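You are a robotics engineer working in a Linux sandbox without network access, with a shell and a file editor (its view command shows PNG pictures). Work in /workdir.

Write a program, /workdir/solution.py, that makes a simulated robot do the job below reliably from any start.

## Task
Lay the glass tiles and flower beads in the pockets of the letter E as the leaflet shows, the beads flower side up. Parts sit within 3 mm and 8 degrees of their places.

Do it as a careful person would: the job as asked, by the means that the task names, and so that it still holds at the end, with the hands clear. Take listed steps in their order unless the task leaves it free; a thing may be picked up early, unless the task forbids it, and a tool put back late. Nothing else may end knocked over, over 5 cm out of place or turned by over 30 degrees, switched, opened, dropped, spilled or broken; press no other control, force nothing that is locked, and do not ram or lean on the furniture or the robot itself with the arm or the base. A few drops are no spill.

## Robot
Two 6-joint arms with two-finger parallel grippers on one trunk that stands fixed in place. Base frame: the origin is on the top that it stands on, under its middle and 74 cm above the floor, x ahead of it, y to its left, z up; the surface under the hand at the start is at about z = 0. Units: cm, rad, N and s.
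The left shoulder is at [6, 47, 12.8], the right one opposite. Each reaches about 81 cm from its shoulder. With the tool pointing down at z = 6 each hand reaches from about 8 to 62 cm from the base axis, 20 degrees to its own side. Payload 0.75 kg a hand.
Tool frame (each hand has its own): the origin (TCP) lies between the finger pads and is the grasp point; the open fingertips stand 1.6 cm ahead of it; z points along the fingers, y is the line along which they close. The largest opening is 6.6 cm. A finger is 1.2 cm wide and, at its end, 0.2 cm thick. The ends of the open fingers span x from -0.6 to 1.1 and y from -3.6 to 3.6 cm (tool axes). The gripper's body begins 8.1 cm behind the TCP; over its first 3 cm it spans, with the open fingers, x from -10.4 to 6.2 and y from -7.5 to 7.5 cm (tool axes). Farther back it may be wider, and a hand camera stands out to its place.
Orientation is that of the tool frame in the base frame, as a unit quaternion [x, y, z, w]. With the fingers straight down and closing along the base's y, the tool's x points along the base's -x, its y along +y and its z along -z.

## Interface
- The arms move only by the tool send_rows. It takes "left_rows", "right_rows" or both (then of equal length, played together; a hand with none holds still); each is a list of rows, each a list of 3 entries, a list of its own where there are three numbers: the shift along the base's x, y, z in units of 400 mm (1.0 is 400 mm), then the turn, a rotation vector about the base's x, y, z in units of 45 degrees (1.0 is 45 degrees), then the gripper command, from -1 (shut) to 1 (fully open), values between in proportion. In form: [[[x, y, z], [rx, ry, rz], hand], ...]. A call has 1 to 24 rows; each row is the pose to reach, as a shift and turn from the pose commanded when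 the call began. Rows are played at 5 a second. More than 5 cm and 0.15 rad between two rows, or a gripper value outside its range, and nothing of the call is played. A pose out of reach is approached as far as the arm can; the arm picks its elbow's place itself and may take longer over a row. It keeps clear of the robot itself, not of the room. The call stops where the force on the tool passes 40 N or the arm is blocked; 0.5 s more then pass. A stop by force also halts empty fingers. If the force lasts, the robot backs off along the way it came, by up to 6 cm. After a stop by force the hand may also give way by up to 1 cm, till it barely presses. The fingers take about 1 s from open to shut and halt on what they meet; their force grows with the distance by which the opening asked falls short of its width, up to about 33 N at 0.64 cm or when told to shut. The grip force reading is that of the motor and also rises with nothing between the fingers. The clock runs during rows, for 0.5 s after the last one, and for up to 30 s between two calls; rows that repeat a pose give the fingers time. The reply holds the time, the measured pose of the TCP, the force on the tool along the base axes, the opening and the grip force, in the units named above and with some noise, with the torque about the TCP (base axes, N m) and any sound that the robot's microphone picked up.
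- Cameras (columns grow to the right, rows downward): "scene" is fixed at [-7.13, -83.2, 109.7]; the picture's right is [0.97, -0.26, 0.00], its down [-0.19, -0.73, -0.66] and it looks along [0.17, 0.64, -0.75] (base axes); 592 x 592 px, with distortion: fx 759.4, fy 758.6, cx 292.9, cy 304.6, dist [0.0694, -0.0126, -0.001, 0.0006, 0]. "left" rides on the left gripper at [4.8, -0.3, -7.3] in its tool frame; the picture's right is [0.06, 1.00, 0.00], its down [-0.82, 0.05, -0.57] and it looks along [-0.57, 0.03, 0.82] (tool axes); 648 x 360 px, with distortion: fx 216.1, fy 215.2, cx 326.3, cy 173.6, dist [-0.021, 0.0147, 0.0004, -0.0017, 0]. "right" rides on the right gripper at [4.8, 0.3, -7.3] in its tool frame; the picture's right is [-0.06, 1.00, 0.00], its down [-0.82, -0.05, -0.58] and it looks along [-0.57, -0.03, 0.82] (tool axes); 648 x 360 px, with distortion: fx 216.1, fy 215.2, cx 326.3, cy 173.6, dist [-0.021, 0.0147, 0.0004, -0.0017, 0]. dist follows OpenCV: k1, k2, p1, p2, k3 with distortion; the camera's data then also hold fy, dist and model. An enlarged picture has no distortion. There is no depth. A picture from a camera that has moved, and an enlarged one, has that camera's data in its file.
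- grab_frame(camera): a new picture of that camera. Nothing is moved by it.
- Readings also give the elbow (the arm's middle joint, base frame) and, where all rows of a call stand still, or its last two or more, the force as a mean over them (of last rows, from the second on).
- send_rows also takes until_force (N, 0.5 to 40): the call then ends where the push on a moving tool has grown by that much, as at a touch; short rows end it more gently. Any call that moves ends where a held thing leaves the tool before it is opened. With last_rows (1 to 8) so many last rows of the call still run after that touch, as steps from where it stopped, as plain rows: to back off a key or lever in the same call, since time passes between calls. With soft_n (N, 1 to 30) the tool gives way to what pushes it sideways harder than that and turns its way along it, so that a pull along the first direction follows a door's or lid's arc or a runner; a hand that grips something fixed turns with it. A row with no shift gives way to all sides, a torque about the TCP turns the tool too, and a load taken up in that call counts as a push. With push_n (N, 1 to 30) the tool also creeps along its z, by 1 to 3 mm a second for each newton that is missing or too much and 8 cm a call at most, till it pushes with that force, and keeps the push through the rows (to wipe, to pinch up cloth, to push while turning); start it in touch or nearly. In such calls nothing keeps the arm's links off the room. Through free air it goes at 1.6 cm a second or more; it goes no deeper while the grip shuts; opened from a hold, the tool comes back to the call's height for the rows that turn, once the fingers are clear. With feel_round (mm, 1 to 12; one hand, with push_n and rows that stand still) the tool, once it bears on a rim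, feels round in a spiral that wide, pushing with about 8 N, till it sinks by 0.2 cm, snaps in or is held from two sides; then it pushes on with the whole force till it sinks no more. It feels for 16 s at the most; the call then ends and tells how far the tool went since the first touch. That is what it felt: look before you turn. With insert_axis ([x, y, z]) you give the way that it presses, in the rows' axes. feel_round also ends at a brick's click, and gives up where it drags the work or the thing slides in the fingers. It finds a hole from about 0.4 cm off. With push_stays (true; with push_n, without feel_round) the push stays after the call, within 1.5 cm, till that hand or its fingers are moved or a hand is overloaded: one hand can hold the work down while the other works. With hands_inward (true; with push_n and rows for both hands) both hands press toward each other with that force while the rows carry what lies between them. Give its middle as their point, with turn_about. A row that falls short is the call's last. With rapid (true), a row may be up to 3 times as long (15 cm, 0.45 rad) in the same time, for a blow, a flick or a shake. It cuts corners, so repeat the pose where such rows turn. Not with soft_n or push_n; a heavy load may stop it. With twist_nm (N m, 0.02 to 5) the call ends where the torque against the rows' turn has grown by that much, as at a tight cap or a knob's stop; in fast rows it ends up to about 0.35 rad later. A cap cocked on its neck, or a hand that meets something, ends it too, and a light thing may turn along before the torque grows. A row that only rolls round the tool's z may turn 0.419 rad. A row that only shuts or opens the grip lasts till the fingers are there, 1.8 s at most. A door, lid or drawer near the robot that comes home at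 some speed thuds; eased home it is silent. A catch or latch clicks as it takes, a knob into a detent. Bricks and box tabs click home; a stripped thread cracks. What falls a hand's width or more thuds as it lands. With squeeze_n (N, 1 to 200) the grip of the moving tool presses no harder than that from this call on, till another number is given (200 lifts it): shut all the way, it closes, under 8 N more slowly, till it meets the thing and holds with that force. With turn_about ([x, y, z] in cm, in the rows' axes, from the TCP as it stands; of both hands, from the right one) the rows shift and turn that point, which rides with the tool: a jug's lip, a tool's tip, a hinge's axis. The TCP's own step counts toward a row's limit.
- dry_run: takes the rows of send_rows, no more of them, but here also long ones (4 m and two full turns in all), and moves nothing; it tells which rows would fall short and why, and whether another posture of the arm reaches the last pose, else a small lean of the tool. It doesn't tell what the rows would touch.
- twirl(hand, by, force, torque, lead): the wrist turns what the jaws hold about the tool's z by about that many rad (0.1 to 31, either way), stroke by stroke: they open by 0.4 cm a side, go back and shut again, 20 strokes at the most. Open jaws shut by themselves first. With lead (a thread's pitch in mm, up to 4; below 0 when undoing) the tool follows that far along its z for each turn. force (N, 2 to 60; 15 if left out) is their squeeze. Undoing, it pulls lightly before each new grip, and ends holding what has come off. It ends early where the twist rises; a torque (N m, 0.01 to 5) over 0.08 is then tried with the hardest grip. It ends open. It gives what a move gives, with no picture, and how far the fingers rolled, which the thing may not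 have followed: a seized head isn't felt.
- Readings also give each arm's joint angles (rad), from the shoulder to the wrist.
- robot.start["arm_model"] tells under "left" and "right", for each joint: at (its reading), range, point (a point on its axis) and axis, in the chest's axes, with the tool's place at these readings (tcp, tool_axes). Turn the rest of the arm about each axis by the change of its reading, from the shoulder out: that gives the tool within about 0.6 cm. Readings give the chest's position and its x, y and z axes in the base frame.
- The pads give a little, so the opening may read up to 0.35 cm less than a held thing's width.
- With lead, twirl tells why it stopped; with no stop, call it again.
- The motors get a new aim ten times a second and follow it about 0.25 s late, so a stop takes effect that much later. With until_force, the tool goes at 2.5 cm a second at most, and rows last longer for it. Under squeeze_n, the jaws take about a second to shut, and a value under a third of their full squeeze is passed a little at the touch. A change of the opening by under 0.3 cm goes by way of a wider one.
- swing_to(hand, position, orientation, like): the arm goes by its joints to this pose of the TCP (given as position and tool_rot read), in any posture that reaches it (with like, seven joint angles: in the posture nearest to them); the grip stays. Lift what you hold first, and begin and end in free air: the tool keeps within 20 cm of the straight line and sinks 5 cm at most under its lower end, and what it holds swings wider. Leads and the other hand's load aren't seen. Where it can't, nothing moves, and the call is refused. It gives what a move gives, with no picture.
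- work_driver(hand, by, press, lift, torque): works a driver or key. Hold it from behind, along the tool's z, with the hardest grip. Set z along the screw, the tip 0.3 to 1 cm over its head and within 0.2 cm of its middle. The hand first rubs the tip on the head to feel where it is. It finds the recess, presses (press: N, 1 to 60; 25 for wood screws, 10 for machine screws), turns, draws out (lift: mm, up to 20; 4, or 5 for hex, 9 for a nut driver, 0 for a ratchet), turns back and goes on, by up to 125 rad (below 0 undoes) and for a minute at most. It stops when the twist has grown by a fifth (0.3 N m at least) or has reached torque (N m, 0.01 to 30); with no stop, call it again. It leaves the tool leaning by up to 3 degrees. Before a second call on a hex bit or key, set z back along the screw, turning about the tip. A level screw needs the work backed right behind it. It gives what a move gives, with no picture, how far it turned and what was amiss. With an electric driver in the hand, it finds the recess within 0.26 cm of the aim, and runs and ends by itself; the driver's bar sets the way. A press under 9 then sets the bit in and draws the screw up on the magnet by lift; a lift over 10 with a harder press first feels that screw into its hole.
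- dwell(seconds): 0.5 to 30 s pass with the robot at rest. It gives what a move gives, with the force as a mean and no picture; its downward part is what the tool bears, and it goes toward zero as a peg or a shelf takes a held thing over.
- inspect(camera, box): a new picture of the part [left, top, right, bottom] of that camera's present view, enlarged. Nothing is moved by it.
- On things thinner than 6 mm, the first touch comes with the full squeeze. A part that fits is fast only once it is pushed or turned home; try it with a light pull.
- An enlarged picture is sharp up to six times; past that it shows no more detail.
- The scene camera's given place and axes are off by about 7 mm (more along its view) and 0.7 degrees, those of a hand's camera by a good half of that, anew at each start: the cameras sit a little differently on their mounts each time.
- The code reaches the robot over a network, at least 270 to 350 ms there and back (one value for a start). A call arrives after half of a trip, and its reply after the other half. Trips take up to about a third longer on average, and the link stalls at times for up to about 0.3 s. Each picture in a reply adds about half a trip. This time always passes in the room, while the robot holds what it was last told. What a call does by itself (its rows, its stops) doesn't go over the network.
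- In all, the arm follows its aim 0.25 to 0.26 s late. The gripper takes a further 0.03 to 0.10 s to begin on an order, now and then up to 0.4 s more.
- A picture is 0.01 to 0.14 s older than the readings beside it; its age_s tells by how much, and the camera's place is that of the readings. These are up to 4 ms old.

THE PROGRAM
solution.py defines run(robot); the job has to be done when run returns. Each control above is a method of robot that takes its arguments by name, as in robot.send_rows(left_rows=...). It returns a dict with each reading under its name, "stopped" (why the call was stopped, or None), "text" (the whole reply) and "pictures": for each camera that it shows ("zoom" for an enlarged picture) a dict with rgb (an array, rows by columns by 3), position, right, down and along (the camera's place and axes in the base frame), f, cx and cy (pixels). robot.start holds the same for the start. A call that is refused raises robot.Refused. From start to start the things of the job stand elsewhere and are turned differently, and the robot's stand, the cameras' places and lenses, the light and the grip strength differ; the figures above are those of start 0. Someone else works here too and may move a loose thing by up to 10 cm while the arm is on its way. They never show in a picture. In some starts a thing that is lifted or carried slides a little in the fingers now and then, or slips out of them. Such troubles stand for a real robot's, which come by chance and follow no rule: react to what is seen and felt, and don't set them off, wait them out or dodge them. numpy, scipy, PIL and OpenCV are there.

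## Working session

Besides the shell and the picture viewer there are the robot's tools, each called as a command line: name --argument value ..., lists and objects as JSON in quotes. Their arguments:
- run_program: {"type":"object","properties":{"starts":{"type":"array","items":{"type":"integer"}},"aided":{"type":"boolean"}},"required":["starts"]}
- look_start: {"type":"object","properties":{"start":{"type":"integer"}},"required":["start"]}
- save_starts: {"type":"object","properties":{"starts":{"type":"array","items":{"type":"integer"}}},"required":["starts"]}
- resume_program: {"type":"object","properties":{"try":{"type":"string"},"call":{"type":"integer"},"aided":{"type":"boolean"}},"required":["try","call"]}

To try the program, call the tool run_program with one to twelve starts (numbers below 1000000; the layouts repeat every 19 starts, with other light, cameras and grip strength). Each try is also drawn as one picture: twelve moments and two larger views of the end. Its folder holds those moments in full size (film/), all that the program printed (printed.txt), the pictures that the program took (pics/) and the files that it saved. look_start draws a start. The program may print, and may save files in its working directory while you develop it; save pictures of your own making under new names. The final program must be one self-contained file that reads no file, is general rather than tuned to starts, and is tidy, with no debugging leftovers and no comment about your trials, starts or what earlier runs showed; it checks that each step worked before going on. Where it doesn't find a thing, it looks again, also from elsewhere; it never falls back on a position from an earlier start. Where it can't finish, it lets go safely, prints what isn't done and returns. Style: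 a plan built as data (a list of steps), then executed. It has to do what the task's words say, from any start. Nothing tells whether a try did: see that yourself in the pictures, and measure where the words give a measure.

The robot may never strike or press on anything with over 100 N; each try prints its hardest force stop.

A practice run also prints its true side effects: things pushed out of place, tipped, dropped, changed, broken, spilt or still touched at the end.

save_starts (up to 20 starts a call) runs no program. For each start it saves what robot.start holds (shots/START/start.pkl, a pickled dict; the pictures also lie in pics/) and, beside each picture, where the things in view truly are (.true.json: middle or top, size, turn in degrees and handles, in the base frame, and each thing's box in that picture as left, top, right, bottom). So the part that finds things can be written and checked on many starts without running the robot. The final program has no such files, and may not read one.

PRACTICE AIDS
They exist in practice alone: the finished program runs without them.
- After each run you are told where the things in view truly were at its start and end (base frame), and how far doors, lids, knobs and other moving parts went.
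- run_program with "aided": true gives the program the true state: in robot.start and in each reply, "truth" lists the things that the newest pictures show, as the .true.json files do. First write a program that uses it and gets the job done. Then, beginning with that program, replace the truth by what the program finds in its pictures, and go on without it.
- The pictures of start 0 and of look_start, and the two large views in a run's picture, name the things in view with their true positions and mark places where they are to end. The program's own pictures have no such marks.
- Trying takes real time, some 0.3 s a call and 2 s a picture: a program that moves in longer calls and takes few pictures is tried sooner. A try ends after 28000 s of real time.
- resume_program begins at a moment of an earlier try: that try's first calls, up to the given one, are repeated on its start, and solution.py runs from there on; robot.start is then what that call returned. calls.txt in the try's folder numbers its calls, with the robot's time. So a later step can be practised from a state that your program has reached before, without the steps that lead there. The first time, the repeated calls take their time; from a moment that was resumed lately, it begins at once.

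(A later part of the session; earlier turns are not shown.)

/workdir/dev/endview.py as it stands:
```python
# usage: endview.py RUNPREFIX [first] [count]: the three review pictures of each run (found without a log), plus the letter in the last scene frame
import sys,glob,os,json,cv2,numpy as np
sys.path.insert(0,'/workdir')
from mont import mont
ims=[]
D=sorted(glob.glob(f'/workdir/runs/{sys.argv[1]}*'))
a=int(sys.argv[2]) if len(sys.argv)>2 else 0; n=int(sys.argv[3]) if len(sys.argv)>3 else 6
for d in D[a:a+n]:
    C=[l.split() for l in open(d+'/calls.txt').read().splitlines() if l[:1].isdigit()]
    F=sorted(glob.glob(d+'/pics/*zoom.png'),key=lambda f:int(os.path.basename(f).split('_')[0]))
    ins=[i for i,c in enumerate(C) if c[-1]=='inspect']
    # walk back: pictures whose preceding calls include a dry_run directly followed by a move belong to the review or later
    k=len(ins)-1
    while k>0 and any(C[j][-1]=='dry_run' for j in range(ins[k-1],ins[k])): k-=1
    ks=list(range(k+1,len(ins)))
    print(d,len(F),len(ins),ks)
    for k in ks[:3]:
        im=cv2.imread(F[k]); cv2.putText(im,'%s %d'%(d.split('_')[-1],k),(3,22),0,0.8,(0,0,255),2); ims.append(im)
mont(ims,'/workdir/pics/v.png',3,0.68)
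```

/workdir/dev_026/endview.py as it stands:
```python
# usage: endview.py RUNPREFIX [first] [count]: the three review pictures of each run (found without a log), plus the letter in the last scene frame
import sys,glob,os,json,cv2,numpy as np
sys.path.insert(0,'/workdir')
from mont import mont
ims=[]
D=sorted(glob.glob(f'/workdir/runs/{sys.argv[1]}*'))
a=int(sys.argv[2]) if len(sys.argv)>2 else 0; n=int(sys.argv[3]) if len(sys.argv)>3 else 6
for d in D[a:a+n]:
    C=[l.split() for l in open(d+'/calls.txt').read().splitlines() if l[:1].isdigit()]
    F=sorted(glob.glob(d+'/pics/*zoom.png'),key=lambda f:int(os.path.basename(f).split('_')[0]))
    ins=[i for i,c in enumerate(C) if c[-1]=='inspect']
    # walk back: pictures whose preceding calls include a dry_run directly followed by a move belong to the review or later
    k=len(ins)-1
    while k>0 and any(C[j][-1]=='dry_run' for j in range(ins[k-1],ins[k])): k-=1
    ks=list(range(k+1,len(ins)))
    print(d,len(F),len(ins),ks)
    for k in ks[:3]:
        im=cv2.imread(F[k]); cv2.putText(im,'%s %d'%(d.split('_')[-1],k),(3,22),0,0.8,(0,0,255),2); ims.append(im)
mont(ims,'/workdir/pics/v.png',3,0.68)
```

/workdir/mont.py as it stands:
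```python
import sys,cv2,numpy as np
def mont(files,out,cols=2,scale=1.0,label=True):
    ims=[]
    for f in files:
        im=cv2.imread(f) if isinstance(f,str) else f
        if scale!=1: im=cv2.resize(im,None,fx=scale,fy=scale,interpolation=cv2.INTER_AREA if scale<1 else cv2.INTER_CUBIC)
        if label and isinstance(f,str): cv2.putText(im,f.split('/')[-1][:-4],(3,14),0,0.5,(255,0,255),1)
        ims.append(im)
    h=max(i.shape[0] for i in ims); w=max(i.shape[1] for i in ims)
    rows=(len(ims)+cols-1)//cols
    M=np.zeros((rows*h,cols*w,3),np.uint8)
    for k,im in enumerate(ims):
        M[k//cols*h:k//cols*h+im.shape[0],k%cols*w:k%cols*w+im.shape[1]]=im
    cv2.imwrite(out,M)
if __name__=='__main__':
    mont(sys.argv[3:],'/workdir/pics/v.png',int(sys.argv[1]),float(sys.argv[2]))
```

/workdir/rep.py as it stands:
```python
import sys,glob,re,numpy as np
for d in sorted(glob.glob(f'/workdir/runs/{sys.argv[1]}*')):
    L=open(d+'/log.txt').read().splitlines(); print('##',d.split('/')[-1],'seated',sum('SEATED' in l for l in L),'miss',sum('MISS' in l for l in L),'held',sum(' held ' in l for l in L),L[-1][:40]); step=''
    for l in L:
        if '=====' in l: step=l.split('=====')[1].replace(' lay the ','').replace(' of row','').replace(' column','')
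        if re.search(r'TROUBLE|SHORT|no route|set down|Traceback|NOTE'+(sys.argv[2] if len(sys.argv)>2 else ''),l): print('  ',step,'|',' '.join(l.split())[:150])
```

run_program --starts '[70001,70002,70003,70004,70005,70006,70007,70008,70009,70010,70011,70012]'

```text
start 70001: the program ran to its end; ended at 783 s after 585 calls; force stops 0; side effects: none; picture: runs/029_start70001/film.png
truly, at the start (base frame, cm): pocketed ee letter middle [26.8, -0.2, 1.3], turned -88.0 degrees; glass tile middle [36.9, 11.9, 0.6], turned 97.0 degrees; glass tile middle [7.5, 30.1, 0.6], turned 149.0 degrees; glass tile middle [5.5, 7.4, 0.6], turned -5.0 degrees; flower bead middle [21.5, 36.7, 0.6], turned -137.0 degrees; glass tile middle [28.2, 21.3, 1.0], turned -29.0 degrees; glass tile middle [11.6, -1.3, 0.6], turned -151.0 degrees; flower bead middle [23.4, 16.1, 1.0], turned 79.0 degrees; glass tile middle [31.6, 35.4, 0.6], turned 172.0 degrees; glass tile middle [5.3, -28.4, 0.6], turned 33.0 degrees; flower bead middle [38.0, -22.7, 0.6], turned -123.0 degrees; glass tile middle [24.3, -34.7, 0.6], turned 160.0 degrees; glass tile middle [34.9, -13.2, 0.6], turned 44.0 degrees; glass tile middle [6.0, -23.6, 0.6], turned 144.0 degrees; glass tile middle [24.5, -15.8, 1.0], turned 152.0 degrees; glass tile middle [7.2, -33.2, 0.6], turned 69.0 degrees
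truly, at the end (base frame, cm): pocketed ee letter middle [26.4, 0.1, 1.3], turned -90.0 degrees; glass tile middle [35.4, 4.6, 2.7], turned 91.0 degrees; glass tile middle [17.5, 1.6, 2.7], turned -180.0 degrees; glass tile middle [17.5, -1.5, 2.7], turned 90.0 degrees; flower bead middle [17.4, -4.3, 2.7], turned -179.0 degrees; glass tile middle [32.4, 4.6, 2.7], turned 1.0 degrees; glass tile middle [35.4, 1.7, 2.7], turned -180.0 degrees; flower bead middle [26.4, 4.6, 2.7], turned 136.0 degrees; glass tile middle [26.4, 1.6, 2.7], turned 91.0 degrees; glass tile middle [26.4, -1.4, 2.7], turned 0.0 degrees; flower bead middle [26.4, -4.4, 2.7], turned -135.0 degrees; glass tile middle [23.5, 4.6, 2.7], turned -180.0 degrees; glass tile middle [20.5, 4.7, 2.7], turned -90.0 degrees; glass tile middle [35.5, -1.2, 2.7], turned -180.0 degrees; glass tile middle [29.4, 4.6, 2.7], turned -180.0 degrees; glass tile middle [17.4, 4.5, 2.7], turned 0.0 degrees

start 70002: the program ran to its end; ended at 618 s after 499 calls; force stops 0; side effects: none; picture: runs/029_start70002/film.png
truly, at the start (base frame, cm): pocketed ee letter middle [24.6, -10.4, 1.3], turned -90.0 degrees; glass tile middle [9.3, -4.6, 0.6], turned 37.0 degrees; glass tile middle [33.0, 8.4, 1.0], turned 145.0 degrees; glass tile middle [22.0, 26.1, 0.6], turned -146.0 degrees; flower bead middle [36.8, 14.5, 1.0], turned -112.0 degrees; glass tile middle [40.4, 4.1, 0.6], turned 106.0 degrees; glass tile middle [29.0, 25.0, 0.6], turned -87.0 degrees; flower bead middle [14.6, 1.8, 0.6], turned -57.0 degrees; glass tile middle [13.5, 17.2, 0.6], turned 94.0 degrees; glass tile middle [15.2, -36.0, 0.6], turned -39.0 degrees; flower bead middle [40.6, -38.0, 0.6], turned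 172.0 degrees; glass tile middle [6.6, -10.4, 0.6], turned -43.0 degrees; glass tile middle [48.1, -32.8, 0.6], turned 49.0 degrees; glass tile middle [22.6, -44.9, 0.6], turned 34.0 degrees; glass tile middle [5.2, -17.5, 0.6], turned -120.0 degrees; glass tile middle [27.4, -28.8, 1.0], turned 153.0 degrees
truly, at the end (base frame, cm): pocketed ee letter middle [24.5, -9.9, 1.3], turned -90.0 degrees; glass tile middle [15.5, -11.3, 2.7], turned 89.0 degrees; glass tile middle [21.5, -5.3, 2.7], turned 89.0 degrees; glass tile middle [15.5, -5.3, 2.7], turned 180.0 degrees; flower bead middle [15.6, -14.2, 2.7], turned -135.0 degrees; glass tile middle [24.6, -8.4, 2.7], turned 0.0 degrees; glass tile middle [15.5, -8.3, 2.7], turned 179.0 degrees; flower bead middle [24.5, -14.5, 2.7], turned -46.0 degrees; glass tile middle [18.6, -5.3, 2.7], turned 179.0 degrees; glass tile middle [24.5, -11.4, 2.7], turned -1.0 degrees; flower bead middle [24.5, -5.4, 2.7], turned 134.0 degrees; glass tile middle [33.5, -8.5, 2.7], turned 0.0 degrees; glass tile middle [30.7, -5.4, 2.7], turned 90.0 degrees; glass tile middle [33.6, -11.4, 2.7], turned 90.0 degrees; glass tile middle [27.6, -5.3, 2.7], turned -90.0 degrees; glass tile middle [33.5, -5.5, 2.7], turned 179.0 degrees

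start 70003: the program ran to its end; ended at 700 s after 536 calls; force stops 0; side effects: none; picture: runs/029_start70003/film.png
truly, at the start (base frame, cm): pocketed ee letter middle [36.6, 6.4, 1.3], turned -91.0 degrees; glass tile middle [40.1, 18.0, 1.0], turned 159.0 degrees; glass tile middle [48.5, 20.3, 0.6], turned -47.0 degrees; glass tile middle [49.6, 25.2, 0.6], turned -50.0 degrees; flower bead middle [19.3, 32.1, 0.6], turned -28.0 degrees; glass tile middle [15.5, 19.4, 0.6], turned 67.0 degrees; glass tile middle [21.2, 9.2, 0.6], turned 25.0 degrees; flower bead middle [36.3, 39.4, 0.6], turned -53.0 degrees; glass tile middle [38.9, 29.3, 1.0], turned -106.0 degrees; glass tile middle [21.8, -19.8, 0.6], turned -25.0 degrees; flower bead middle [19.8, 2.0, 0.6], turned 146.0 degrees; glass tile middle [43.7, -3.4, 0.6], turned -84.0 degrees; glass tile middle [28.4, -29.1, 0.6], turned 97.0 degrees; glass tile middle [10.2, -10.3, 0.6], turned -45.0 degrees; glass tile middle [22.6, -29.2, 0.6], turned -24.0 degrees; glass tile middle [26.7, -8.1, 1.0], turned -111.0 degrees
truly, at the end (base frame, cm): pocketed ee letter middle [36.7, 6.6, 1.3], turned -90.0 degrees; glass tile middle [36.8, 5.1, 2.7], turned 90.0 degrees; glass tile middle [39.7, 11.0, 2.7], turned 0.0 degrees; glass tile middle [27.7, 11.2, 2.7], turned 0.0 degrees; flower bead middle [45.7, 2.2, 2.7], turned -135.0 degrees; glass tile middle [42.8, 11.0, 2.7], turned 180.0 degrees; glass tile middle [33.7, 11.2, 2.7], turned 0.0 degrees; flower bead middle [36.6, 2.2, 2.7], turned -136.0 degrees; glass tile middle [30.7, 11.2, 2.7], turned -90.0 degrees; glass tile middle [27.8, 5.1, 2.7], turned 90.0 degrees; flower bead middle [36.7, 11.1, 2.7],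 turned -135.0 degrees; glass tile middle [45.7, 8.1, 2.7], turned -91.0 degrees; glass tile middle [36.8, 8.2, 2.7], turned 180.0 degrees; glass tile middle [45.8, 11.0, 2.7], turned 0.0 degrees; glass tile middle [27.7, 8.1, 2.7], turned 0.0 degrees; glass tile middle [45.7, 5.1, 2.7], turned 0.0 degrees

start 70004: the program ran to its end; ended at 667 s after 553 calls; force stops 0; side effects: none; picture: runs/029_start70004/film.png
truly, at the start (base frame, cm): pocketed ee letter middle [33.0, 11.2, 1.3], turned -85.0 degrees; glass tile middle [32.5, 33.7, 1.0], turned 175.0 degrees; glass tile middle [21.2, 42.6, 0.6], turned 101.0 degrees; glass tile middle [35.1, 23.2, 1.0], turned -128.0 degrees; flower bead middle [32.2, 44.0, 0.6], turned 21.0 degrees; glass tile middle [20.3, 26.4, 1.0], turned -164.0 degrees; glass tile middle [14.3, 30.9, 0.6], turned -35.0 degrees; flower bead middle [43.0, 34.2, 0.6], turned -21.0 degrees; glass tile middle [43.6, 43.3, 0.6], turned 85.0 degrees; glass tile middle [26.1, -26.4, 0.6], turned -83.0 degrees; flower bead middle [45.3, -23.0, 0.6], turned 111.0 degrees; glass tile middle [42.7, -10.0, 0.6], turned -170.0 degrees; glass tile middle [32.8, -4.7, 1.0], turned -151.0 degrees; glass tile middle [6.1, -19.2, 0.6], turned -108.0 degrees; glass tile middle [10.1, -8.7, 0.6], turned -78.0 degrees; glass tile middle [26.3, -21.2, 0.6], turned 1.0 degrees
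truly, at the end (base frame, cm): pocketed ee letter middle [33.3, 11.4, 1.3], turned -85.0 degrees; glass tile middle [41.7, 16.8, 2.7], turned 95.0 degrees; glass tile middle [35.9, 16.1, 2.7], turned 5.0 degrees; glass tile middle [42.4, 10.7, 2.7], turned -175.0 degrees; flower bead middle [42.6, 7.8, 2.7], turned -39.0 degrees; glass tile middle [26.8, 15.3, 2.7], turned -85.0 degrees; glass tile middle [42.1, 13.7, 2.7], turned -85.0 degrees; flower bead middle [32.8, 15.9, 2.7], turned 96.0 degrees; glass tile middle [38.8, 16.5, 2.7], turned 5.0 degrees; glass tile middle [23.9, 14.9, 2.7], turned 6.0 degrees; flower bead middle [33.8, 6.8, 2.7], turned -175.0 degrees; glass tile middle [24.2, 12.0, 2.7], turned -84.0 degrees; glass tile middle [33.1, 12.9, 2.7], turned -175.0 degrees; glass tile middle [33.5, 9.9, 2.7], turned -84.0 degrees; glass tile middle [29.8, 15.6, 2.7], turned -85.0 degrees; glass tile middle [24.5, 9.1, 2.7], turned 6.0 degrees

start 70005: the program ran to its end; ended at 702 s after 577 calls; force stops 0; side effects: none; picture: runs/029_start70005/film.png
truly, at the start (base frame, cm): pocketed ee letter middle [26.6, -3.9, 1.3], turned -87.0 degrees; glass tile middle [22.7, 20.4, 1.0], turned -34.0 degrees; glass tile middle [21.1, 10.2, 1.0], turned 119.0 degrees; glass tile middle [28.0, 11.3, 1.0], turned -150.0 degrees; flower bead middle [36.3, 31.1, 0.6], turned -102.0 degrees; glass tile middle [10.1, -6.2, 0.6], turned -33.0 degrees; glass tile middle [36.6, 8.5, 0.6], turned -173.0 degrees; flower bead middle [14.2, 32.5, 0.6], turned -96.0 degrees; glass tile middle [16.2, 22.4, 1.0], turned 137.0 degrees; glass tile middle [34.7, -30.1, 0.6], turned 100.0 degrees; flower bead middle [33.5, -40.3, 0.6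], turned 88.0 degrees; glass tile middle [16.5, -28.4, 1.0], turned -168.0 degrees; glass tile middle [1.9, -29.1, 0.6], turned -67.0 degrees; glass tile middle [8.4, -14.9, 0.6], turned 47.0 degrees; glass tile middle [2.3, -13.0, 0.6], turned -105.0 degrees; glass tile middle [27.5, -26.7, 1.0], turned 95.0 degrees
truly, at the end (base frame, cm): pocketed ee letter middle [26.6, -4.5, 1.3], turned -88.0 degrees; glass tile middle [35.4, 0.3, 2.7], turned -88.0 degrees; glass tile middle [23.4, 0.0, 2.7], turned 92.0 degrees; glass tile middle [17.4, -0.2, 2.7], turned -178.0 degrees; flower bead middle [17.7, -9.2, 2.7], turned -178.0 degrees; glass tile middle [20.5, -0.1, 2.7], turned -88.0 degrees; glass tile middle [29.4, 0.1, 2.7], turned -178.0 degrees; flower bead middle [26.4, 0.1, 2.7], turned -44.0 degrees; glass tile middle [26.5, -2.9, 2.7], turned 91.0 degrees; glass tile middle [35.6, -5.6, 2.7], turned -178.0 degrees; flower bead middle [26.8, -8.9, 2.7], turned -179.0 degrees; glass tile middle [17.5, -3.3, 2.7], turned -178.0 degrees; glass tile middle [32.4, 0.1, 2.7], turned -88.0 degrees; glass tile middle [26.6, -6.0, 2.7], turned 92.0 degrees; glass tile middle [35.5, -2.7, 2.7], turned -179.0 degrees; glass tile middle [17.6, -6.3, 2.7], turned -178.0 degrees

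start 70006: the program ran to its end; ended at 704 s after 554 calls; force stops 0; side effects: none; picture: runs/029_start70006/film.png
truly, at the start (base frame, cm): pocketed ee letter middle [34.0, 11.2, 1.3], turned 96.0 degrees; glass tile middle [25.5, 24.6, 1.0], turned -178.0 degrees; glass tile middle [47.4, 24.7, 0.6], turned -11.0 degrees; glass tile middle [28.1, 37.4, 1.0], turned -13.0 degrees; flower bead middle [37.0, 24.4, 1.0], turned 137.0 degrees; glass tile middle [40.0, 46.2, 0.6], turned -179.0 degrees; glass tile middle [47.1, 41.4, 0.6], turned -3.0 degrees; flower bead middle [34.2, 35.2, 1.0], turned -150.0 degrees; glass tile middle [31.1, 48.3, 0.6], turned -101.0 degrees; glass tile middle [34.6, -21.4, 0.6], turned -68.0 degrees; flower bead middle [45.8, -18.8, 0.6], turned 93.0 degrees; glass tile middle [46.6, 0.4, 0.6], turned -44.0 degrees; glass tile middle [32.6, 0.8, 0.6], turned -87.0 degrees; glass tile middle [57.1, -12.9, 0.6], turned -108.0 degrees; glass tile middle [17.3, 13.9, 0.6], turned 143.0 degrees; glass tile middle [40.3, -13.4, 1.0], turned 167.0 degrees
truly, at the end (base frame, cm): pocketed ee letter middle [34.2, 11.8, 1.3], turned 95.0 degrees; glass tile middle [43.0, 14.1, 2.7], turned -175.0 degrees; glass tile middle [37.7, 7.6, 2.7], turned 5.0 degrees; glass tile middle [43.5, 8.2, 2.7], turned -85.0 degrees; flower bead middle [24.9, 15.5, 2.7], turned 95.0 degrees; glass tile middle [34.3, 10.4, 2.7], turned 95.0 degrees; glass tile middle [43.3, 11.1, 2.7], turned 5.0 degrees; flower bead middle [33.7, 16.4, 2.7], turned 140.0 degrees; glass tile middle [40.7, 7.9, 2.7], turned -85.0 degrees; glass tile middle [25.6, 6.6, 2.7], turned -85.0 degrees; flower bead middle [34.6, 7.3, 2.7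], turned 51.0 degrees; glass tile middle [25.4, 9.5, 2.7], turned -85.0 degrees; glass tile middle [28.6, 6.8, 2.7], turned 6.0 degrees; glass tile middle [25.1, 12.4, 2.7], turned -85.0 degrees; glass tile middle [31.5, 7.1, 2.7], turned 95.0 degrees; glass tile middle [34.0, 13.2, 2.7], turned -174.0 degrees

start 70007: the program ran to its end; ended at 761 s after 564 calls; force stops 0; side effects: none; picture: runs/029_start70007/film.png
truly, at the start (base frame, cm): pocketed ee letter middle [30.0, 0.0, 1.3], turned -90.0 degrees; glass tile middle [2.6, 17.1, 0.6], turned 73.0 degrees; glass tile middle [9.0, 26.3, 0.6], turned 136.0 degrees; glass tile middle [20.8, 27.1, 1.0], turned 138.0 degrees; flower bead middle [12.6, -8.0, 0.6], turned -169.0 degrees; glass tile middle [18.1, 35.5, 0.6], turned -62.0 degrees; glass tile middle [13.0, 34.0, 0.6], turned 145.0 degrees; flower bead middle [24.6, 34.8, 0.6], turned 154.0 degrees; glass tile middle [43.4, 17.2, 0.6], turned 19.0 degrees; glass tile middle [13.1, 17.1, 0.6], turned -165.0 degrees; flower bead middle [33.8, -24.0, 1.0], turned 48.0 degrees; glass tile middle [32.2, -34.0, 0.6], turned 59.0 degrees; glass tile middle [44.5, -15.5, 0.6], turned 0.0 degrees; glass tile middle [12.6, -0.4, 0.6], turned 26.0 degrees; glass tile middle [18.4, -32.2, 0.6], turned 4.0 degrees; glass tile middle [27.1, -33.7, 0.6], turned -125.0 degrees
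truly, at the end (base frame, cm): pocketed ee letter middle [30.4, -0.1, 1.3], turned -90.0 degrees; glass tile middle [30.4, -1.5, 2.7], turned 90.0 degrees; glass tile middle [33.3, 4.5, 2.7], turned 90.0 degrees; glass tile middle [21.4, -1.5, 2.7], turned 90.0 degrees; flower bead middle [39.3, -4.6, 2.7], turned -180.0 degrees; glass tile middle [24.4, 4.5, 2.7], turned 0.0 degrees; glass tile middle [27.5, 4.4, 2.7], turned 90.0 degrees; flower bead middle [30.3, 4.5, 2.7], turned -179.0 degrees; glass tile middle [36.4, 4.5, 2.7], turned 90.0 degrees; glass tile middle [39.4, 4.5, 2.7], turned -180.0 degrees; flower bead middle [30.4, -4.6, 2.7], turned 90.0 degrees; glass tile middle [39.4, 1.5, 2.7], turned 90.0 degrees; glass tile middle [30.3, 1.4, 2.7], turned 0.0 degrees; glass tile middle [39.4, -1.5, 2.7], turned 0.0 degrees; glass tile middle [21.4, 1.4, 2.7], turned 0.0 degrees; glass tile middle [21.4, 4.5, 2.7], turned -90.0 degrees

start 70008: the program ran to its end; ended at 698 s after 540 calls; force stops 0; side effects: none; picture: runs/029_start70008/film.png
truly, at the start (base frame, cm): pocketed ee letter middle [35.7, 0.7, 1.3], turned -87.0 degrees; glass tile middle [11.0, 5.2, 0.6], turned 80.0 degrees; glass tile middle [16.0, 27.9, 0.6], turned 100.0 degrees; glass tile middle [27.8, 19.0, 1.0], turned 73.0 degrees; flower bead middle [30.8, 14.1, 1.0], turned 144.0 degrees; glass tile middle [44.4, 20.2, 0.6], turned -23.0 degrees; glass tile middle [13.7, 15.7, 0.6], turned 84.0 degrees; flower bead middle [36.0, 34.6, 0.6], turned 7.0 degrees; glass tile middle [46.1, 34.0, 0.6], turned -145.0 degrees; glass tile middle [40.9, -18.8, 1.0], turned 174.0 degrees; flower bead middle [21.1, -7.2, 0.6], turned 165.0 degrees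; glass tile middle [25.0, -32.9, 0.6], turned 52.0 degrees; glass tile middle [10.8, -14.6, 0.6], turned 65.0 degrees; glass tile middle [28.3, -16.2, 1.0], turned 133.0 degrees; glass tile middle [50.9, -17.6, 0.6], turned -1.0 degrees; glass tile middle [19.8, -19.8, 0.6], turned 77.0 degrees
truly, at the end (base frame, cm): pocketed ee letter middle [35.7, 0.8, 1.3], turned -87.0 degrees; glass tile middle [44.4, 5.9, 2.7], turned 93.0 degrees; glass tile middle [38.5, 5.4, 2.7], turned 93.0 degrees; glass tile middle [26.4, 4.8, 2.7], turned 3.0 degrees; flower bead middle [27.0, -4.2, 2.7], turned 93.0 degrees; glass tile middle [41.5, 5.7, 2.7], turned 3.0 degrees; glass tile middle [44.5, 2.8, 2.7], turned 93.0 degrees; flower bead middle [35.5, 5.2, 2.7], turned 49.0 degrees; glass tile middle [29.4, 5.0, 2.7], turned 4.0 degrees; glass tile middle [44.8, -0.1, 2.7], turned -86.0 degrees; flower bead middle [35.9, -3.8, 2.7], turned -177.0 degrees; glass tile middle [26.6, 1.7, 2.7], turned 93.0 degrees; glass tile middle [35.6, 2.3, 2.7], turned 93.0 degrees; glass tile middle [35.7, -0.7, 2.7], turned -176.0 degrees; glass tile middle [32.4, 5.1, 2.7], turned 93.0 degrees; glass tile middle [26.8, -1.2, 2.7], turned 94.0 degrees

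start 70009: the program ran to its end; ended at 761 s after 579 calls; force stops 0; side effects: none; picture: runs/029_start70009/film.png
truly, at the start (base frame, cm): pocketed ee letter middle [25.0, 10.0, 1.3], turned -90.0 degrees; glass tile middle [18.8, 44.7, 0.6], turned 9.0 degrees; glass tile middle [37.3, 46.1, 0.6], turned 2.0 degrees; glass tile middle [23.9, 43.2, 0.6], turned 54.0 degrees; flower bead middle [10.5, 11.3, 0.6], turned -84.0 degrees; glass tile middle [3.0, 14.4, 0.6], turned 138.0 degrees; glass tile middle [41.2, 23.4, 0.6], turned -163.0 degrees; flower bead middle [29.5, 28.4, 1.0], turned 68.0 degrees; glass tile middle [40.7, -1.5, 0.6], turned -65.0 degrees; glass tile middle [26.7, -10.3, 1.0], turned -168.0 degrees; flower bead middle [6.0, -8.0, 0.6], turned 107.0 degrees; glass tile middle [22.3, -8.5, 1.0], turned -178.0 degrees; glass tile middle [36.0, -6.5, 0.6], turned -24.0 degrees; glass tile middle [19.6, 24.4, 1.0], turned -136.0 degrees; glass tile middle [40.5, 14.7, 0.6], turned 169.0 degrees; glass tile middle [41.6, -17.5, 0.6], turned -149.0 degrees
truly, at the end (base frame, cm): pocketed ee letter middle [25.1, 10.1, 1.3], turned -89.0 degrees; glass tile middle [16.0, 14.3, 2.7], turned -89.0 degrees; glass tile middle [22.0, 14.5, 2.7], turned -89.0 degrees; glass tile middle [34.1, 8.9, 2.7], turned 1.0 degrees; flower bead middle [16.1, 5.4, 2.7], turned -134.0 degrees; glass tile middle [19.0, 14.5, 2.7], turned -179.0 degrees; glass tile middle [34.0, 11.8, 2.7], turned -88.0 degrees; flower bead middle [25.2, 5.6, 2.7], turned 1.0 degrees; glass tile middle [25.0, 11.5, 2.7], turned -89.0 degrees; glass tile middle [25.1, 8.6, 2.7], turned -179.0 degrees; flower bead middle [24.9, 14.6, 2.7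], turned -179.0 degrees; glass tile middle [27.9, 14.7, 2.7], turned -179.0 degrees; glass tile middle [31.0, 14.8, 2.7], turned 2.0 degrees; glass tile middle [33.9, 14.9, 2.7], turned -89.0 degrees; glass tile middle [16.1, 11.3, 2.7], turned -178.0 degrees; glass tile middle [16.1, 8.3, 2.7], turned -88.0 degrees

start 70010: the program ran to its end; ended at 700 s after 537 calls; force stops 0; side effects: none; picture: runs/029_start70010/film.png
truly, at the start (base frame, cm): pocketed ee letter middle [30.0, -10.0, 1.3], turned -90.0 degrees; glass tile middle [25.3, 17.4, 1.0], turned 90.0 degrees; glass tile middle [42.9, -0.1, 0.6], turned 164.0 degrees; glass tile middle [11.7, 20.4, 0.6], turned -136.0 degrees; flower bead middle [11.2, -2.3, 0.6], turned -160.0 degrees; glass tile middle [11.4, -8.5, 0.6], turned -179.0 degrees; glass tile middle [44.1, 24.5, 0.6], turned -37.0 degrees; flower bead middle [32.0, 3.0, 1.0], turned -141.0 degrees; glass tile middle [43.0, 5.5, 0.6], turned 52.0 degrees; glass tile middle [13.2, -15.9, 0.6], turned -173.0 degrees; flower bead middle [34.5, -26.2, 1.0], turned -171.0 degrees; glass tile middle [27.6, -43.9, 0.6], turned 162.0 degrees; glass tile middle [44.3, -17.8, 0.6], turned -100.0 degrees; glass tile middle [13.3, -27.0, 0.6], turned 36.0 degrees; glass tile middle [8.2, -35.9, 0.6], turned 150.0 degrees; glass tile middle [24.8, -19.2, 0.6], turned 2.0 degrees
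truly, at the end (base frame, cm): pocketed ee letter middle [30.4, -9.8, 1.3], turned -89.0 degrees; glass tile middle [21.4, -11.3, 2.7], turned 91.0 degrees; glass tile middle [33.3, -5.3, 2.7], turned -179.0 degrees; glass tile middle [21.3, -5.3, 2.7], turned -180.0 degrees; flower bead middle [21.4, -14.3, 2.7], turned -134.0 degrees; glass tile middle [30.4, -8.3, 2.7], turned -180.0 degrees; glass tile middle [27.3, -5.2, 2.7], turned -89.0 degrees; flower bead middle [30.4, -14.3, 2.7], turned -89.0 degrees; glass tile middle [24.3, -5.3, 2.7], turned -179.0 degrees; glass tile middle [30.4, -11.3, 2.7], turned -179.0 degrees; flower bead middle [30.3, -5.3, 2.7], turned 135.0 degrees; glass tile middle [39.3, -8.2, 2.7], turned -90.0 degrees; glass tile middle [36.4, -5.3, 2.7], turned -179.0 degrees; glass tile middle [39.3, -5.2, 2.7], turned 91.0 degrees; glass tile middle [21.5, -8.3, 2.7], turned -179.0 degrees; glass tile middle [39.5, -11.1, 2.7], turned -89.0 degrees

start 70011: the program ran to its end; ended at 735 s after 590 calls; force stops 0; side effects: none; picture: runs/029_start70011/film.png
truly, at the start (base frame, cm): pocketed ee letter middle [35.0, 0.0, 1.3], turned -90.0 degrees; glass tile middle [50.7, 21.1, 0.6], turned -110.0 degrees; glass tile middle [17.0, 14.7, 0.6], turned -77.0 degrees; glass tile middle [37.0, 33.7, 0.6], turned 98.0 degrees; flower bead middle [40.3, 16.1, 1.0], turned -45.0 degrees; glass tile middle [45.8, 10.3, 0.6], turned -142.0 degrees; glass tile middle [45.7, -11.7, 0.6], turned 69.0 degrees; flower bead middle [29.0, 19.7, 1.0], turned 144.0 degrees; glass tile middle [34.3, 16.2, 1.0], turned -71.0 degrees; glass tile middle [20.2, 3.9, 0.6], turned -171.0 degrees; flower bead middle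 [25.5, -9.4, 0.6], turned -81.0 degrees; glass tile middle [16.1, -3.6, 0.6], turned -97.0 degrees; glass tile middle [39.2, -39.3, 0.6], turned -98.0 degrees; glass tile middle [17.0, -19.9, 0.6], turned -23.0 degrees; glass tile middle [38.7, 9.1, 0.6], turned 83.0 degrees; glass tile middle [19.0, -27.4, 0.6], turned -23.0 degrees
truly, at the end (base frame, cm): pocketed ee letter middle [35.8, -0.2, 1.3], turned -89.0 degrees; glass tile middle [44.6, 4.6, 2.7], turned -179.0 degrees; glass tile middle [38.6, 4.4, 2.7], turned -89.0 degrees; glass tile middle [26.8, -1.8, 2.7], turned 1.0 degrees; flower bead middle [26.8, -4.8, 2.7], turned -89.0 degrees; glass tile middle [41.7, 4.5, 2.7], turned -88.0 degrees; glass tile middle [32.6, 4.2, 2.7], turned -179.0 degrees; flower bead middle [35.6, 4.4, 2.7], turned -179.0 degrees; glass tile middle [35.7, 1.4, 2.7], turned -89.0 degrees; glass tile middle [26.7, 4.1, 2.7], turned -179.0 degrees; flower bead middle [35.8, -4.7, 2.7], turned -88.0 degrees; glass tile middle [44.7, 1.6, 2.7], turned -89.0 degrees; glass tile middle [29.7, 4.2, 2.7], turned -89.0 degrees; glass tile middle [35.8, -1.7, 2.7], turned 2.0 degrees; glass tile middle [26.8, 1.1, 2.7], turned 91.0 degrees; glass tile middle [44.7, -1.5, 2.7], turned 2.0 degrees

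start 70012: the program ran to its end; ended at 897 s after 624 calls; force stops 0; side effects: none; picture: runs/029_start70012/film.png
truly, at the start (base frame, cm): pocketed ee letter middle [24.1, -0.9, 1.3], turned -87.0 degrees; glass tile middle [21.2, 40.0, 0.6], turned 65.0 degrees; glass tile middle [2.3, 11.9, 0.6], turned 89.0 degrees; glass tile middle [32.4, 33.6, 0.6], turned -17.0 degrees; flower bead middle [3.8, 19.8, 0.6], turned 24.0 degrees; glass tile middle [34.0, 22.4, 0.6], turned -126.0 degrees; glass tile middle [19.5, 27.0, 1.0], turned 16.0 degrees; flower bead middle [7.9, 33.1, 0.6], turned 40.0 degrees; glass tile middle [6.4, 7.9, 0.6], turned -165.0 degrees; glass tile middle [4.4, -23.7, 0.6], turned 74.0 degrees; flower bead middle [-4.8, -7.2, 0.6], turned -117.0 degrees; glass tile middle [28.9, -15.1, 0.6], turned -73.0 degrees; glass tile middle [20.7, -34.6, 0.6], turned -130.0 degrees; glass tile middle [12.0, 13.1, 1.0], turned 144.0 degrees; glass tile middle [13.1, -26.6, 1.0], turned 87.0 degrees; glass tile middle [33.2, -21.9, 0.6], turned -9.0 degrees
truly, at the end (base frame, cm): pocketed ee letter middle [24.1, -1.0, 1.3], turned -87.0 degrees; glass tile middle [32.8, 4.0, 2.7], turned 3.0 degrees; glass tile middle [26.8, 3.7, 2.7], turned -177.0 degrees; glass tile middle [14.8, 3.2, 2.7], turned 3.0 degrees; flower bead middle [15.3, -5.8, 2.7], turned 48.0 degrees; glass tile middle [29.8, 3.8, 2.7], turned 3.0 degrees; glass tile middle [32.9, 1.0, 2.7], turned 3.0 degrees; flower bead middle [23.8, 3.6, 2.7], turned 138.0 degrees; glass tile middle [23.9, 0.5, 2.7], turned -87.0 degrees; glass tile middle [15.1, -2.8, 2.7], turned 93.0 degrees; flower bead middle [24.3, -5.4, 2.7], turned 137.0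 degrees; glass tile middle [15.0, 0.1, 2.7], turned 3.0 degrees; glass tile middle [17.8, 3.2, 2.7], turned -177.0 degrees; glass tile middle [24.1, -2.4, 2.7], turned -177.0 degrees; glass tile middle [20.8, 3.4, 2.7], turned 93.0 degrees; glass tile middle [33.1, -2.0, 2.7], turned 3.0 degrees
```

```bash
cd /workdir && python3 rep.py 029 | grep -v "no route\|NOTE search\|unconfirmed" | cut -c1-200; cat runs/029*/printed.txt | head -30; python3 dev/endview.py 029 0 6
```

```text
## 029_start70001 seated 37 miss 80 held 17  782.3 p200 cpu 49.90
## 029_start70002 seated 33 miss 73 held 17  617.7 p172 cpu 41.89
## 029_start70003 seated 33 miss 81 held 17  700.1 p183 cpu 43.20
## 029_start70004 seated 35 miss 92 held 16  666.9 p196 cpu 43.73
## 029_start70005 seated 34 miss 85 held 25  701.9 p206 cpu 47.01
   green tile 4, 3 | 153.1 p37 TROUBLE the part is not where it was
## 029_start70006 seated 33 miss 74 held 18  704.0 p194 cpu 44.65
   white tile 2, 1 | 594.4 p164 NOTE second descent
## 029_start70007 seated 37 miss 79 held 16  760.9 p191 cpu 46.66
## 029_start70008 seated 32 miss 91 held 17  697.3 p189 cpu 43.86
## 029_start70009 seated 36 miss 86 held 19  761.3 p200 cpu 46.56
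   yellow tile 1, 2 | 271.5 p67 TROUBLE the part is not where it was
   yellow tile 5, 1 | 373.6 p99 NOTE second descent
## 029_start70010 seated 39 miss 80 held 17  699.9 p185 cpu 44.08
   yellow tile 7, 2 | 363.6 p98 pick right yellow [ 7.65 -36.04 -0.21] [11.64 1.4 0.54 -0.37 -0.56] 5.79 3.70 NOTE offset
## 029_start70011 seated 32 miss 79 held 18  734.5 p204 cpu 49.34
   green tile 4, 3 | 149.7 p34 NOTE poor hold
   green tile 4, 3 | 149.7 p34 set down [ 10. -15. 0.] [32.16 1.45 0.31 0.14 0.19] 0.00
## 029_start70012 seated 42 miss 75 held 23  897.3 p212 cpu 58.34
/workdir/runs/029_start70001 201 201 [195, 196, 197, 198, 199, 200]
/workdir/runs/029_start70002 173 173 [168, 169, 170, 171, 172]
/workdir/runs/029_start70003 184 184 [179, 180, 181, 182, 183]
/workdir/runs/029_start70004 197 197 [189, 190, 191, 192, 193, 194, 195, 196]
/workdir/runs/029_start70005 207 207 [196, 197, 198, 199, 200, 201, 202, 203, 204, 205, 206]
/workdir/runs/029_start70006 195 195 [190, 191, 192, 193, 194]
```

View /workdir/pics/v.png

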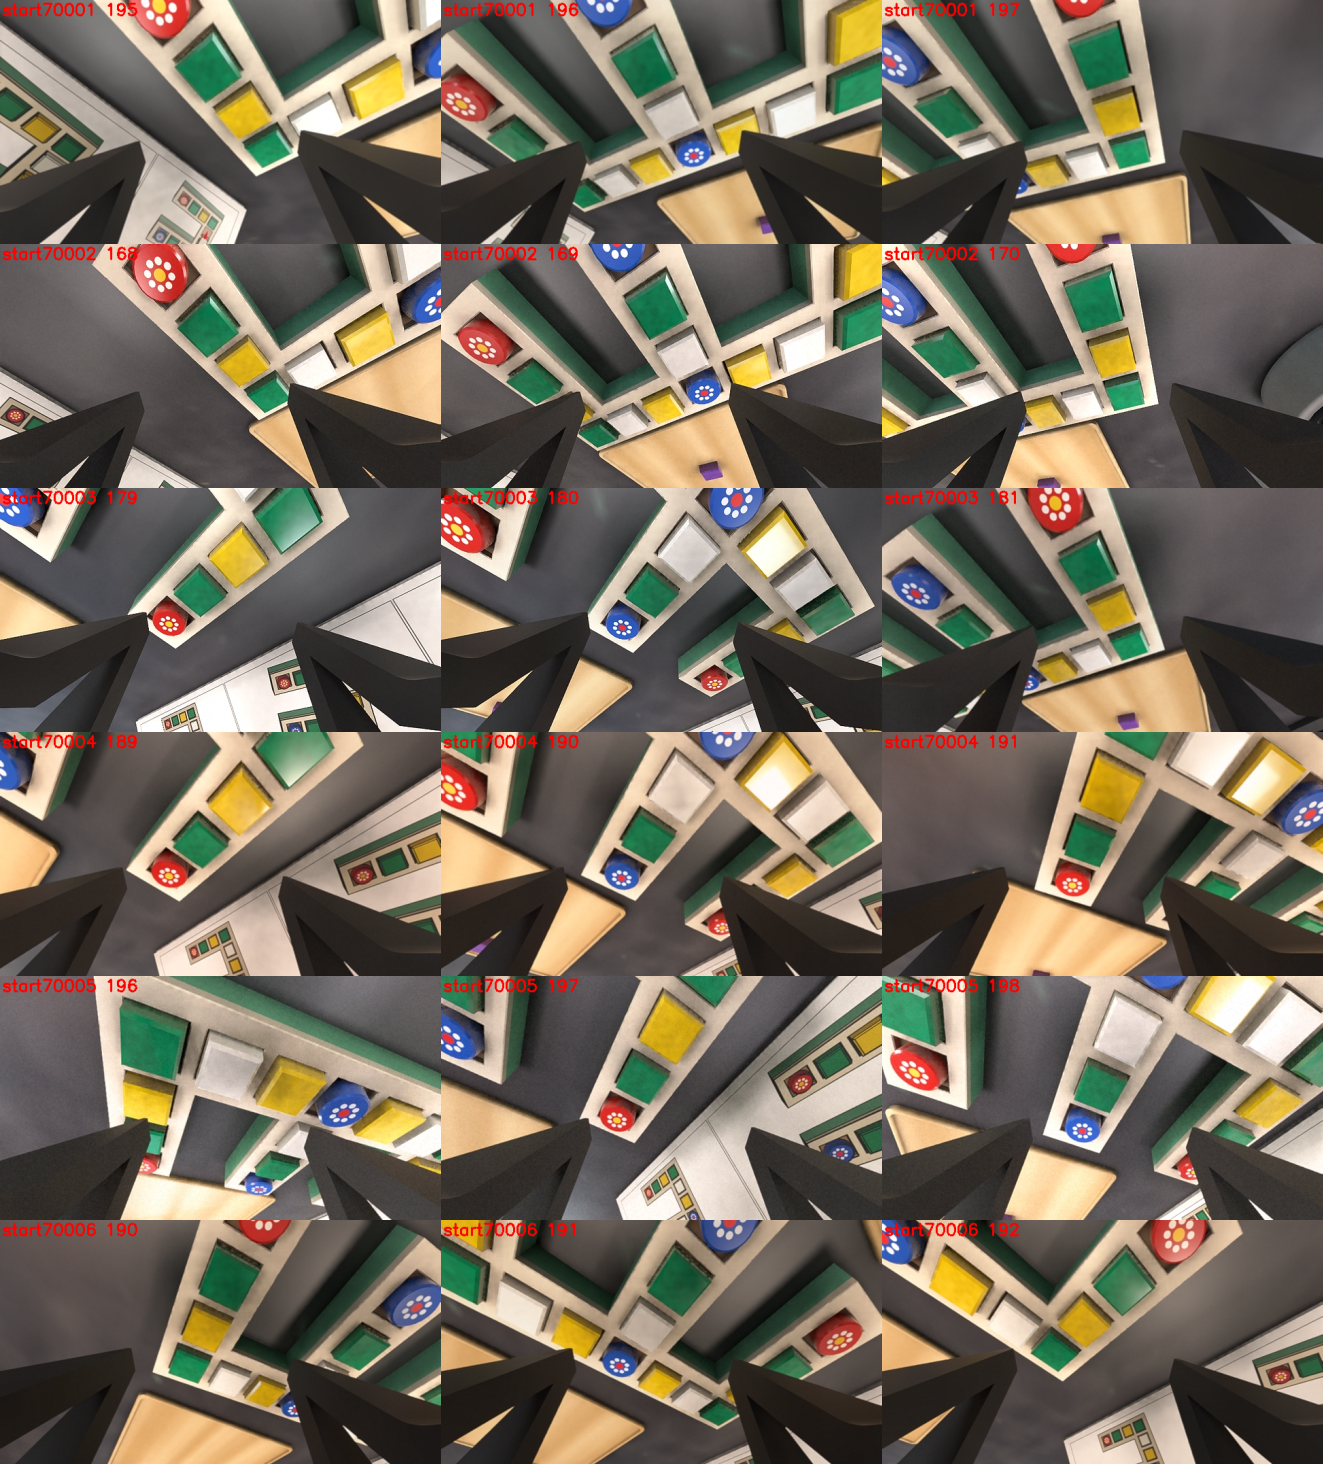

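```bash
cd /workdir && python3 dev/endview.py 029 6 6
```

```text
/workdir/runs/029_start70007 192 192 [185, 186, 187, 188, 189, 190, 191]
/workdir/runs/029_start70008 190 190 [186, 187, 188, 189]
/workdir/runs/029_start70009 201 201 [195, 196, 197, 198, 199, 200]
/workdir/runs/029_start70010 186 186 [180, 181, 182, 183, 184, 185]
/workdir/runs/029_start70011 205 205 [199, 200, 201, 202, 203, 204]
/workdir/runs/029_start70012 213 213 [203, 204, 205, 206, 207, 208, 209, 210, 211, 212]
```

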